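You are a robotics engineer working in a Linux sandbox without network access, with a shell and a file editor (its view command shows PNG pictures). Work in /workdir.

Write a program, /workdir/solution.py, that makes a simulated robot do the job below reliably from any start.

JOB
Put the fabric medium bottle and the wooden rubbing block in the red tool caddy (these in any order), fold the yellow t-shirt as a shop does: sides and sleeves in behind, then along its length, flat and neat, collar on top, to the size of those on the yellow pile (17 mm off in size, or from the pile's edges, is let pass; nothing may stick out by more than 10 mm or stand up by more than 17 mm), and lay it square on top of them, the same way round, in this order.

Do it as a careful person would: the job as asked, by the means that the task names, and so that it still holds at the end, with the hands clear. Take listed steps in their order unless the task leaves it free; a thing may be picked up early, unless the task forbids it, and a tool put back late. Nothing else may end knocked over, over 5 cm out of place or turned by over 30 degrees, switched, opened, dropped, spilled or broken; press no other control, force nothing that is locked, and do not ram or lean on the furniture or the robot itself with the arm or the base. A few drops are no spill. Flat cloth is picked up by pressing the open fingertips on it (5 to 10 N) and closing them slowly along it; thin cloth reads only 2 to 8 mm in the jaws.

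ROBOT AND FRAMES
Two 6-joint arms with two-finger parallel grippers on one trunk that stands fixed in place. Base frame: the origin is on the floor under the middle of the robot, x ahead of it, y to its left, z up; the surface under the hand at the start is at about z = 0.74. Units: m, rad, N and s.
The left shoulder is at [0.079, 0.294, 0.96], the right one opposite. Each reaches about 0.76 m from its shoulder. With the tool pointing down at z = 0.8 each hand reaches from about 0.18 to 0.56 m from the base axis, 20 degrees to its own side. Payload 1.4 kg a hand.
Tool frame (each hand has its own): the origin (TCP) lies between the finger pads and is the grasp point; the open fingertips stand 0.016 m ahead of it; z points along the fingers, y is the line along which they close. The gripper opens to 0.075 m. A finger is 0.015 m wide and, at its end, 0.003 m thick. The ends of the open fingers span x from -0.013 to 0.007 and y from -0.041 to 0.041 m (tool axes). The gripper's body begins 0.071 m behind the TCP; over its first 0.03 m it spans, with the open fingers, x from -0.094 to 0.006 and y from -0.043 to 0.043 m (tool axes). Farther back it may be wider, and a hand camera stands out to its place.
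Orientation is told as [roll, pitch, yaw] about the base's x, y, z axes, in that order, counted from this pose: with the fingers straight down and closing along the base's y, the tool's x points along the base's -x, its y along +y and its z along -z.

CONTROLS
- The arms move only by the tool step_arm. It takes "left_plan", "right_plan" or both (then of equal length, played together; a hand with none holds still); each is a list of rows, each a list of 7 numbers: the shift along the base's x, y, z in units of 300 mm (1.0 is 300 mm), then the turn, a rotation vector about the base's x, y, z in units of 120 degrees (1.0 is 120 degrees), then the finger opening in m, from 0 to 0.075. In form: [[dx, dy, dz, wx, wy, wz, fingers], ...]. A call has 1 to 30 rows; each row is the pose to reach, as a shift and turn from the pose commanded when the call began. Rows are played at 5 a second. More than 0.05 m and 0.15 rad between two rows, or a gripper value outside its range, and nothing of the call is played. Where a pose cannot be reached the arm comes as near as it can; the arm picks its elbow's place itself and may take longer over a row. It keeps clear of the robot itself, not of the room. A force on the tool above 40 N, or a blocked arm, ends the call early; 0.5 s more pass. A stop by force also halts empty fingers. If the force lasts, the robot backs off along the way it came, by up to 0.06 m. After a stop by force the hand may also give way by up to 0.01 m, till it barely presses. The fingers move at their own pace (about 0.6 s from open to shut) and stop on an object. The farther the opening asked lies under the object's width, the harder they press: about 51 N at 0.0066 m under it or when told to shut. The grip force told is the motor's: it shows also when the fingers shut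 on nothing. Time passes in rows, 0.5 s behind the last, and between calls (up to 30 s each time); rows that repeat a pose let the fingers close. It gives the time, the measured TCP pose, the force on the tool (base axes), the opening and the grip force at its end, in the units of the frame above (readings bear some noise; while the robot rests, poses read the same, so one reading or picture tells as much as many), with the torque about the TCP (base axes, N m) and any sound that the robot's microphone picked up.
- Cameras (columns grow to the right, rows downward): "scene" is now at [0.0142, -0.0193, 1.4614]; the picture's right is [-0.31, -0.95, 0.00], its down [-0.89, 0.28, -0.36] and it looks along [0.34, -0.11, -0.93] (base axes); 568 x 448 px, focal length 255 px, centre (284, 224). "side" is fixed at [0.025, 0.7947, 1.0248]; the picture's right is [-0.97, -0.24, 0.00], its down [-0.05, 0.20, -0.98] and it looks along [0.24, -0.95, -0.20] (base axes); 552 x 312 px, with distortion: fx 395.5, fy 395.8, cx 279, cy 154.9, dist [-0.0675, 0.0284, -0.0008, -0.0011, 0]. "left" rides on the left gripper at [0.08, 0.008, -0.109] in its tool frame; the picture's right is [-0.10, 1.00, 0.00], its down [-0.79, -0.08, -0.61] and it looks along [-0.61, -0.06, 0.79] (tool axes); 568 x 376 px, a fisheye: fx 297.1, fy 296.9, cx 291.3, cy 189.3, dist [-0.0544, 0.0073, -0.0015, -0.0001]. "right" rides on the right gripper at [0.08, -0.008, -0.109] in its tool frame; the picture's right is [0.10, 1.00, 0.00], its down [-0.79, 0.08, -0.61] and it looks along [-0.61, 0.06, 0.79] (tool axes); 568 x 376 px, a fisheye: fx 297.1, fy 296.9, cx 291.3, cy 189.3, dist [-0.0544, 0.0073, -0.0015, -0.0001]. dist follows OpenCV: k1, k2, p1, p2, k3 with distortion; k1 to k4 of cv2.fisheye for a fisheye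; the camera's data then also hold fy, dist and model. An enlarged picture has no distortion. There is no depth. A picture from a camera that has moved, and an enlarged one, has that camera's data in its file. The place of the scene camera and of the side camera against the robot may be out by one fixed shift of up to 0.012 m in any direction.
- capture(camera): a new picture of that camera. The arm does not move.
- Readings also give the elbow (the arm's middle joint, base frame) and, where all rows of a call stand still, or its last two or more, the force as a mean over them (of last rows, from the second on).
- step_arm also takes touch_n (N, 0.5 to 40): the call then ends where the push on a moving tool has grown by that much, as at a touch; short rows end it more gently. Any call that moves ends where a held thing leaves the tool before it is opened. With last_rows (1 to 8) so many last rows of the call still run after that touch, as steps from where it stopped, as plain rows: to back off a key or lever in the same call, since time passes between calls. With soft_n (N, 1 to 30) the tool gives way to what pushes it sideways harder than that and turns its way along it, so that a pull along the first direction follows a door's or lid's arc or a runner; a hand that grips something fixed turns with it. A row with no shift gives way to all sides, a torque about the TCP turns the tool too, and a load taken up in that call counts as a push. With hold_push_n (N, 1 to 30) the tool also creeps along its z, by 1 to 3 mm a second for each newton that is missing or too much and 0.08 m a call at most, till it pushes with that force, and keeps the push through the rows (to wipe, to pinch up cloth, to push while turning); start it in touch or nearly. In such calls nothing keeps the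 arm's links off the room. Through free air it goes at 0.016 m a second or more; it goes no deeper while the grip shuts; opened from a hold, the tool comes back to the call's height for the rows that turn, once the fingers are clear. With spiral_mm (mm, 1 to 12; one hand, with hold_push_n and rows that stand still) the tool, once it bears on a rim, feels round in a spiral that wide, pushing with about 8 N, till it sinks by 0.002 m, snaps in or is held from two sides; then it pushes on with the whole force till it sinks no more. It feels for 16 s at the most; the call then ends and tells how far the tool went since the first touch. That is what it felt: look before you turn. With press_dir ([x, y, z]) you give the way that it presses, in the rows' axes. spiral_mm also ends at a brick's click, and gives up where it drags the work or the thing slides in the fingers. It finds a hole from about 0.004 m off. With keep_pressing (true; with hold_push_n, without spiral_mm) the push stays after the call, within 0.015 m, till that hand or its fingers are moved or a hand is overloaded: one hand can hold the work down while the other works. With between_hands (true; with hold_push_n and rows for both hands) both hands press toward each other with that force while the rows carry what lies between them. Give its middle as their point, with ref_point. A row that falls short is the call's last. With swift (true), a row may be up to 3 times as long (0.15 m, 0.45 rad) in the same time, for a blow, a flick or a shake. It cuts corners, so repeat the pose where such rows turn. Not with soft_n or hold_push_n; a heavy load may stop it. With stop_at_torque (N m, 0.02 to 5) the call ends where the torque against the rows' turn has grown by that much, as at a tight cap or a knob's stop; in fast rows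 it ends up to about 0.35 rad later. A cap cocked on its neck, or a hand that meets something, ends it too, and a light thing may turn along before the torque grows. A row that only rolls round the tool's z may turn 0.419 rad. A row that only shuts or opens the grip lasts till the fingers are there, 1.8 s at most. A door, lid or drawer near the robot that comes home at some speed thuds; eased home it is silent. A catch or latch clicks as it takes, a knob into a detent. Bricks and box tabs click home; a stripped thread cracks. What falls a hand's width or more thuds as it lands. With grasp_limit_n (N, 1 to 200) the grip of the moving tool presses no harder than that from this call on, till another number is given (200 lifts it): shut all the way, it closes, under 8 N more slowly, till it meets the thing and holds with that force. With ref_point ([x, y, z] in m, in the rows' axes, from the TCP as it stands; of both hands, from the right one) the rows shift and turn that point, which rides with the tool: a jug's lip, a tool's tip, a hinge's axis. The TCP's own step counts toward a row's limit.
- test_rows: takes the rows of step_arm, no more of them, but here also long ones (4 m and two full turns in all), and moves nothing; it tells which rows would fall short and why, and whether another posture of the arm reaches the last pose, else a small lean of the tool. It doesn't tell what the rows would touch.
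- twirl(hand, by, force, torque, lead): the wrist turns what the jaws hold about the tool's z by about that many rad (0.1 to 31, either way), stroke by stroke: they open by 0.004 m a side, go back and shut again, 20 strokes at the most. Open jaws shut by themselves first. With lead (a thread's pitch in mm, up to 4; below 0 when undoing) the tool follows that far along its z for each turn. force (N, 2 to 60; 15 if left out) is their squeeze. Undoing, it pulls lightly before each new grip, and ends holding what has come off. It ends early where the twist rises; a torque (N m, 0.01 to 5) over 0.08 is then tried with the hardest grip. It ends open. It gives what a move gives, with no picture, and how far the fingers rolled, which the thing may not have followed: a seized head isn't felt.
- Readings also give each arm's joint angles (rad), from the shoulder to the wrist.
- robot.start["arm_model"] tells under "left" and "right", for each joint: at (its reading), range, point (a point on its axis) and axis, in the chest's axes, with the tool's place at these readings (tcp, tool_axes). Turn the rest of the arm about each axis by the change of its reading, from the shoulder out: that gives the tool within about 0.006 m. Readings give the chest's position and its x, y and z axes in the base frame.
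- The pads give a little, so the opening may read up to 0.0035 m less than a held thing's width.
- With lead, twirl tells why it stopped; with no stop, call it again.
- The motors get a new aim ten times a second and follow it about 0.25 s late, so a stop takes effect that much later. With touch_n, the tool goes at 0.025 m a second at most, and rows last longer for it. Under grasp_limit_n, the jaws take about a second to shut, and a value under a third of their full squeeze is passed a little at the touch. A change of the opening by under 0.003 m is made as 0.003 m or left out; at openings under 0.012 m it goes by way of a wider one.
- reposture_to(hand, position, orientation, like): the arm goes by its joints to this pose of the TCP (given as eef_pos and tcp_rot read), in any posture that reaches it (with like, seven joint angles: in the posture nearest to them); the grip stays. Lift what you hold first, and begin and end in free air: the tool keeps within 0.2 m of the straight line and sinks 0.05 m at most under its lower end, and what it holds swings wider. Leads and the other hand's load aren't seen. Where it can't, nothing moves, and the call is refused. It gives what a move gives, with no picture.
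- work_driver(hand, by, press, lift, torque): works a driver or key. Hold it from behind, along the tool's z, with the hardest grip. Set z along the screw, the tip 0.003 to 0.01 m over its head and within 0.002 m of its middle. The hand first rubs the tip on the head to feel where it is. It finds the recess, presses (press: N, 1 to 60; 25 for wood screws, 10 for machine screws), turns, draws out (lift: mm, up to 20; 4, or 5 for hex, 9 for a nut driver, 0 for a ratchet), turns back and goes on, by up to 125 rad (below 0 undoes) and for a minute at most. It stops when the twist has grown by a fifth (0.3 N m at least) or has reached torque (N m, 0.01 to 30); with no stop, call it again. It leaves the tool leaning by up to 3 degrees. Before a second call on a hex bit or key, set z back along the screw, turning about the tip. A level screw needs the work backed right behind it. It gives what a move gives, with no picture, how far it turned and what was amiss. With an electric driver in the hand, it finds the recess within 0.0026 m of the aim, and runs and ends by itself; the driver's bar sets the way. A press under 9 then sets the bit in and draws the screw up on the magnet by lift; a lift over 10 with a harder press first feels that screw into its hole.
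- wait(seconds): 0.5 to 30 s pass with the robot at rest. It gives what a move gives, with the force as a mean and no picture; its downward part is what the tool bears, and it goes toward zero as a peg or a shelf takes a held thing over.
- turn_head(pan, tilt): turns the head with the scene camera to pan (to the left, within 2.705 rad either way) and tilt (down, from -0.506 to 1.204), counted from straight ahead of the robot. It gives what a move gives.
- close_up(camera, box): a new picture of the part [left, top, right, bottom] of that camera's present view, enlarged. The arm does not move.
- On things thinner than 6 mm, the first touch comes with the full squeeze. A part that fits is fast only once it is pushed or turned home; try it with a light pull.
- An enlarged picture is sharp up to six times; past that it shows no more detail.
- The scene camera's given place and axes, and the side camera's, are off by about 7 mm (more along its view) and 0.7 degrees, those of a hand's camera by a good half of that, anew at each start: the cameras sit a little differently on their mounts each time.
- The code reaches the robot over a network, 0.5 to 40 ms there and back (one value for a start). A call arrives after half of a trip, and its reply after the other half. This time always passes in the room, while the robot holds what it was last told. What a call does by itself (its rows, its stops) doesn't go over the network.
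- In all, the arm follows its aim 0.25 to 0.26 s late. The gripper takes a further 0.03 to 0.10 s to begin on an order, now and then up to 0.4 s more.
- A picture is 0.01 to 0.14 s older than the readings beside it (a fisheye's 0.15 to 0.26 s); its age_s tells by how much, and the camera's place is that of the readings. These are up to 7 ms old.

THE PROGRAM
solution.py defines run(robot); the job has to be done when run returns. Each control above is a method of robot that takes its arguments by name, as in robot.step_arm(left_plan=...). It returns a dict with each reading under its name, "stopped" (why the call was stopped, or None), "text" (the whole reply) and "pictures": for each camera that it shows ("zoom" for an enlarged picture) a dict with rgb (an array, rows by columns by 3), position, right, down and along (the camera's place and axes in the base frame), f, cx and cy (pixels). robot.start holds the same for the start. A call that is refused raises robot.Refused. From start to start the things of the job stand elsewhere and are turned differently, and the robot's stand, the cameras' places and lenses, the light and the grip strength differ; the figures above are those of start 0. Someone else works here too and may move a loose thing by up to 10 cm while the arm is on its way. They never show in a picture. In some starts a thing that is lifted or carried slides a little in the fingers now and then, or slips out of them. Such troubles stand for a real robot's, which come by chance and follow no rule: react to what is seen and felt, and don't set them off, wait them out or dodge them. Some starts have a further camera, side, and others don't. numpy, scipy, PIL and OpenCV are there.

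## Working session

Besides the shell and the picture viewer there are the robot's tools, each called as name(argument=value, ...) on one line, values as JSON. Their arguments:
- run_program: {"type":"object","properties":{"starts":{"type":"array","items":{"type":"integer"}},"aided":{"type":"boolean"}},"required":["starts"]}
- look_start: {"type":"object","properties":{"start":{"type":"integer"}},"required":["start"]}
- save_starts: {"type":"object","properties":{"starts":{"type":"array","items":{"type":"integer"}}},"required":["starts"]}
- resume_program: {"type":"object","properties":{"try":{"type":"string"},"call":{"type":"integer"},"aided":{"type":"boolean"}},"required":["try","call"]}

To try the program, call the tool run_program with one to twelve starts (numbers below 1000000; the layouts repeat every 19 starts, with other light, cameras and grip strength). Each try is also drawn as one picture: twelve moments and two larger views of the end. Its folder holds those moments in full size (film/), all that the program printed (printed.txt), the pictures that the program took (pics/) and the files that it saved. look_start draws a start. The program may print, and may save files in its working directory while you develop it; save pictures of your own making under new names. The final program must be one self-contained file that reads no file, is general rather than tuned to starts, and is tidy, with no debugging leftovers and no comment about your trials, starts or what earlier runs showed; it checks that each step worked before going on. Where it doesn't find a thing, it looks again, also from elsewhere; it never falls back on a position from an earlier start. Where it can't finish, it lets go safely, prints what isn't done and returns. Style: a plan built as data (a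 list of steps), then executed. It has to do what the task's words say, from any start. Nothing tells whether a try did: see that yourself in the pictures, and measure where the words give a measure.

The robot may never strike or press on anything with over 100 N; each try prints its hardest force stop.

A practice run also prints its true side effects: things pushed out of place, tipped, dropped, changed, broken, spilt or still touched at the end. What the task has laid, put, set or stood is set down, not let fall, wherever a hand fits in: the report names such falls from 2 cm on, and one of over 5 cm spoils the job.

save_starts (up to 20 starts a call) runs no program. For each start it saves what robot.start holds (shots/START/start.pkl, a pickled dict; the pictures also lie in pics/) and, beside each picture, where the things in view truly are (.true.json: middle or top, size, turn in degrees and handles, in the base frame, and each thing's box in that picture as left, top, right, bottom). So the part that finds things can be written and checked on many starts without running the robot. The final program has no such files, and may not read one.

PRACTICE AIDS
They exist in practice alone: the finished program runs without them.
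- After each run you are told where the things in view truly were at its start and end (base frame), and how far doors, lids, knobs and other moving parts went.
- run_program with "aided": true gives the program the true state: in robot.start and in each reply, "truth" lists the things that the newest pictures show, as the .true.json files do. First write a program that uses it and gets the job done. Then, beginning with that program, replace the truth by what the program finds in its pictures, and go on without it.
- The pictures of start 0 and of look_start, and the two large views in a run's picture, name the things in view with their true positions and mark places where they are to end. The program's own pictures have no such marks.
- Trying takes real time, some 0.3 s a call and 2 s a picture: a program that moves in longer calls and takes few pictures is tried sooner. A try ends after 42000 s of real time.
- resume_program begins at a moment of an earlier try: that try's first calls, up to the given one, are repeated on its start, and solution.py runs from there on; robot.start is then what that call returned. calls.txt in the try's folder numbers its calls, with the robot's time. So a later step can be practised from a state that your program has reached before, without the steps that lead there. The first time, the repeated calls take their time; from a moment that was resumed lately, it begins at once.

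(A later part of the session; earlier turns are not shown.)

```bash
cd /workdir; cmp solution.py runs/058_start153/solution.py && echo same; cd dev; timeout 25 python3 un13.py t2.png 058:153,161 & timeout 25 python3 un11.py 058 153,161; wait
```

```text
same
153 262 hang [0, 12] line [-16, 15] shoulder [-2, 10] old (1, 16, 8) new (1, 15, 8)
153 280 hang [1, 5] line [10, 7] shoulder [-1, 4] old (1, -9, 0) new (1, 1, 1)
161 273 hang [6, 1] line [7, -8] shoulder [6, -9] old (-1, 9, 5) new (-1, 9, 5)
161 293 hang [1, 1] line [3, 4] shoulder [1, -7] old (1, -1, 0) new (-1, 7, 4)
161 310 hang [1, 2] line [2, 4] shoulder [1, -6] old (1, -1, 0) new (-1, 7, 4)
153 262 hang [0, 12] top [-16, 15] u -118 123 next [ 1.     0.008 -0.016  0.016]
153 280 hang [1, 5] top [10, 7] u -118 123 next [ 1.     0.001 -0.     0.001]
161 273 hang [6, 1] top [7, -8] u -122 111 next [-1.     0.005 -0.008  0.009]
161 293 hang [1, 1] top [3, 4] u -120 112 next [-1.     0.004 -0.006  0.007]
161 310 hang [1, 2] top [2, 4] u -119 112 next [-1.     0.004 -0.005  0.007]
```

View /workdir/dev/t.png

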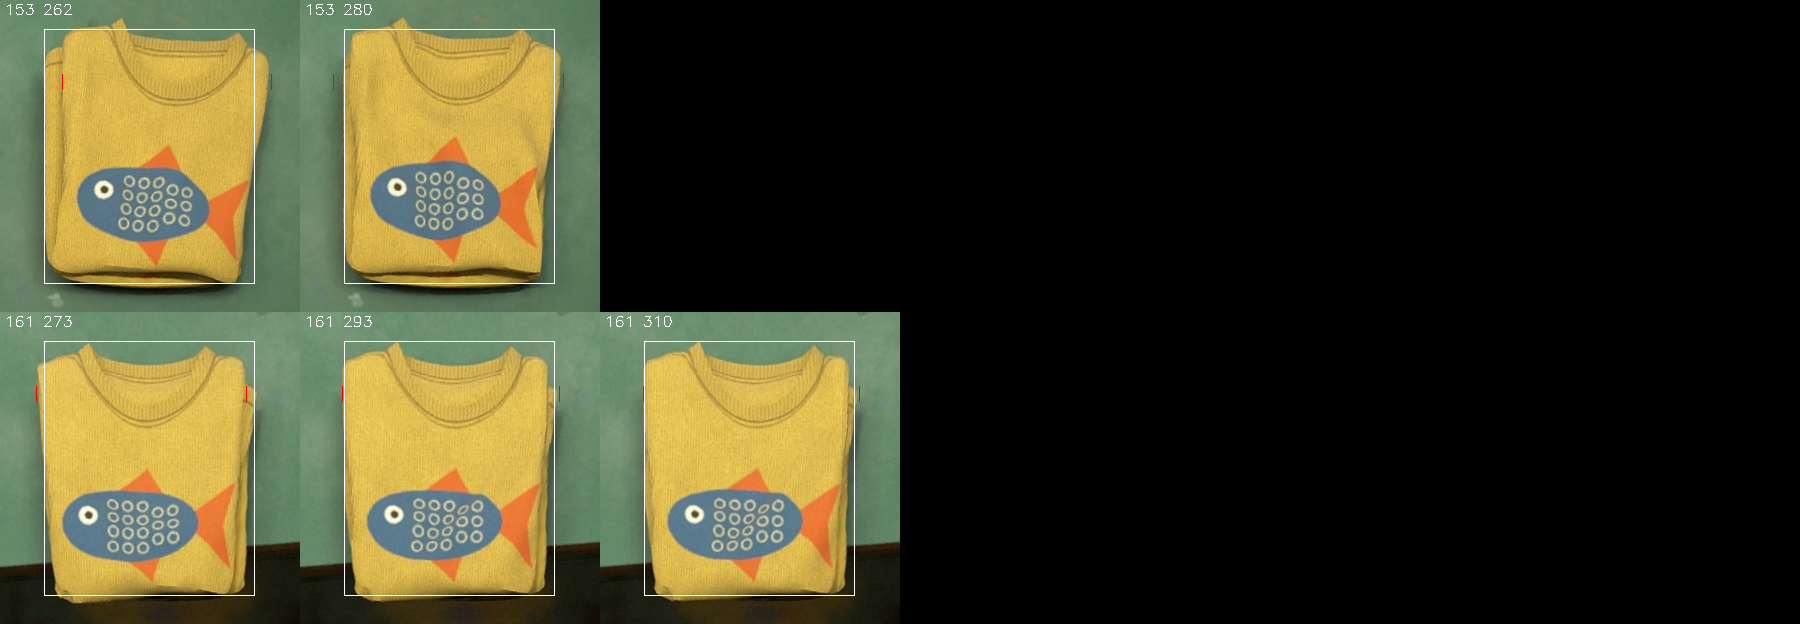

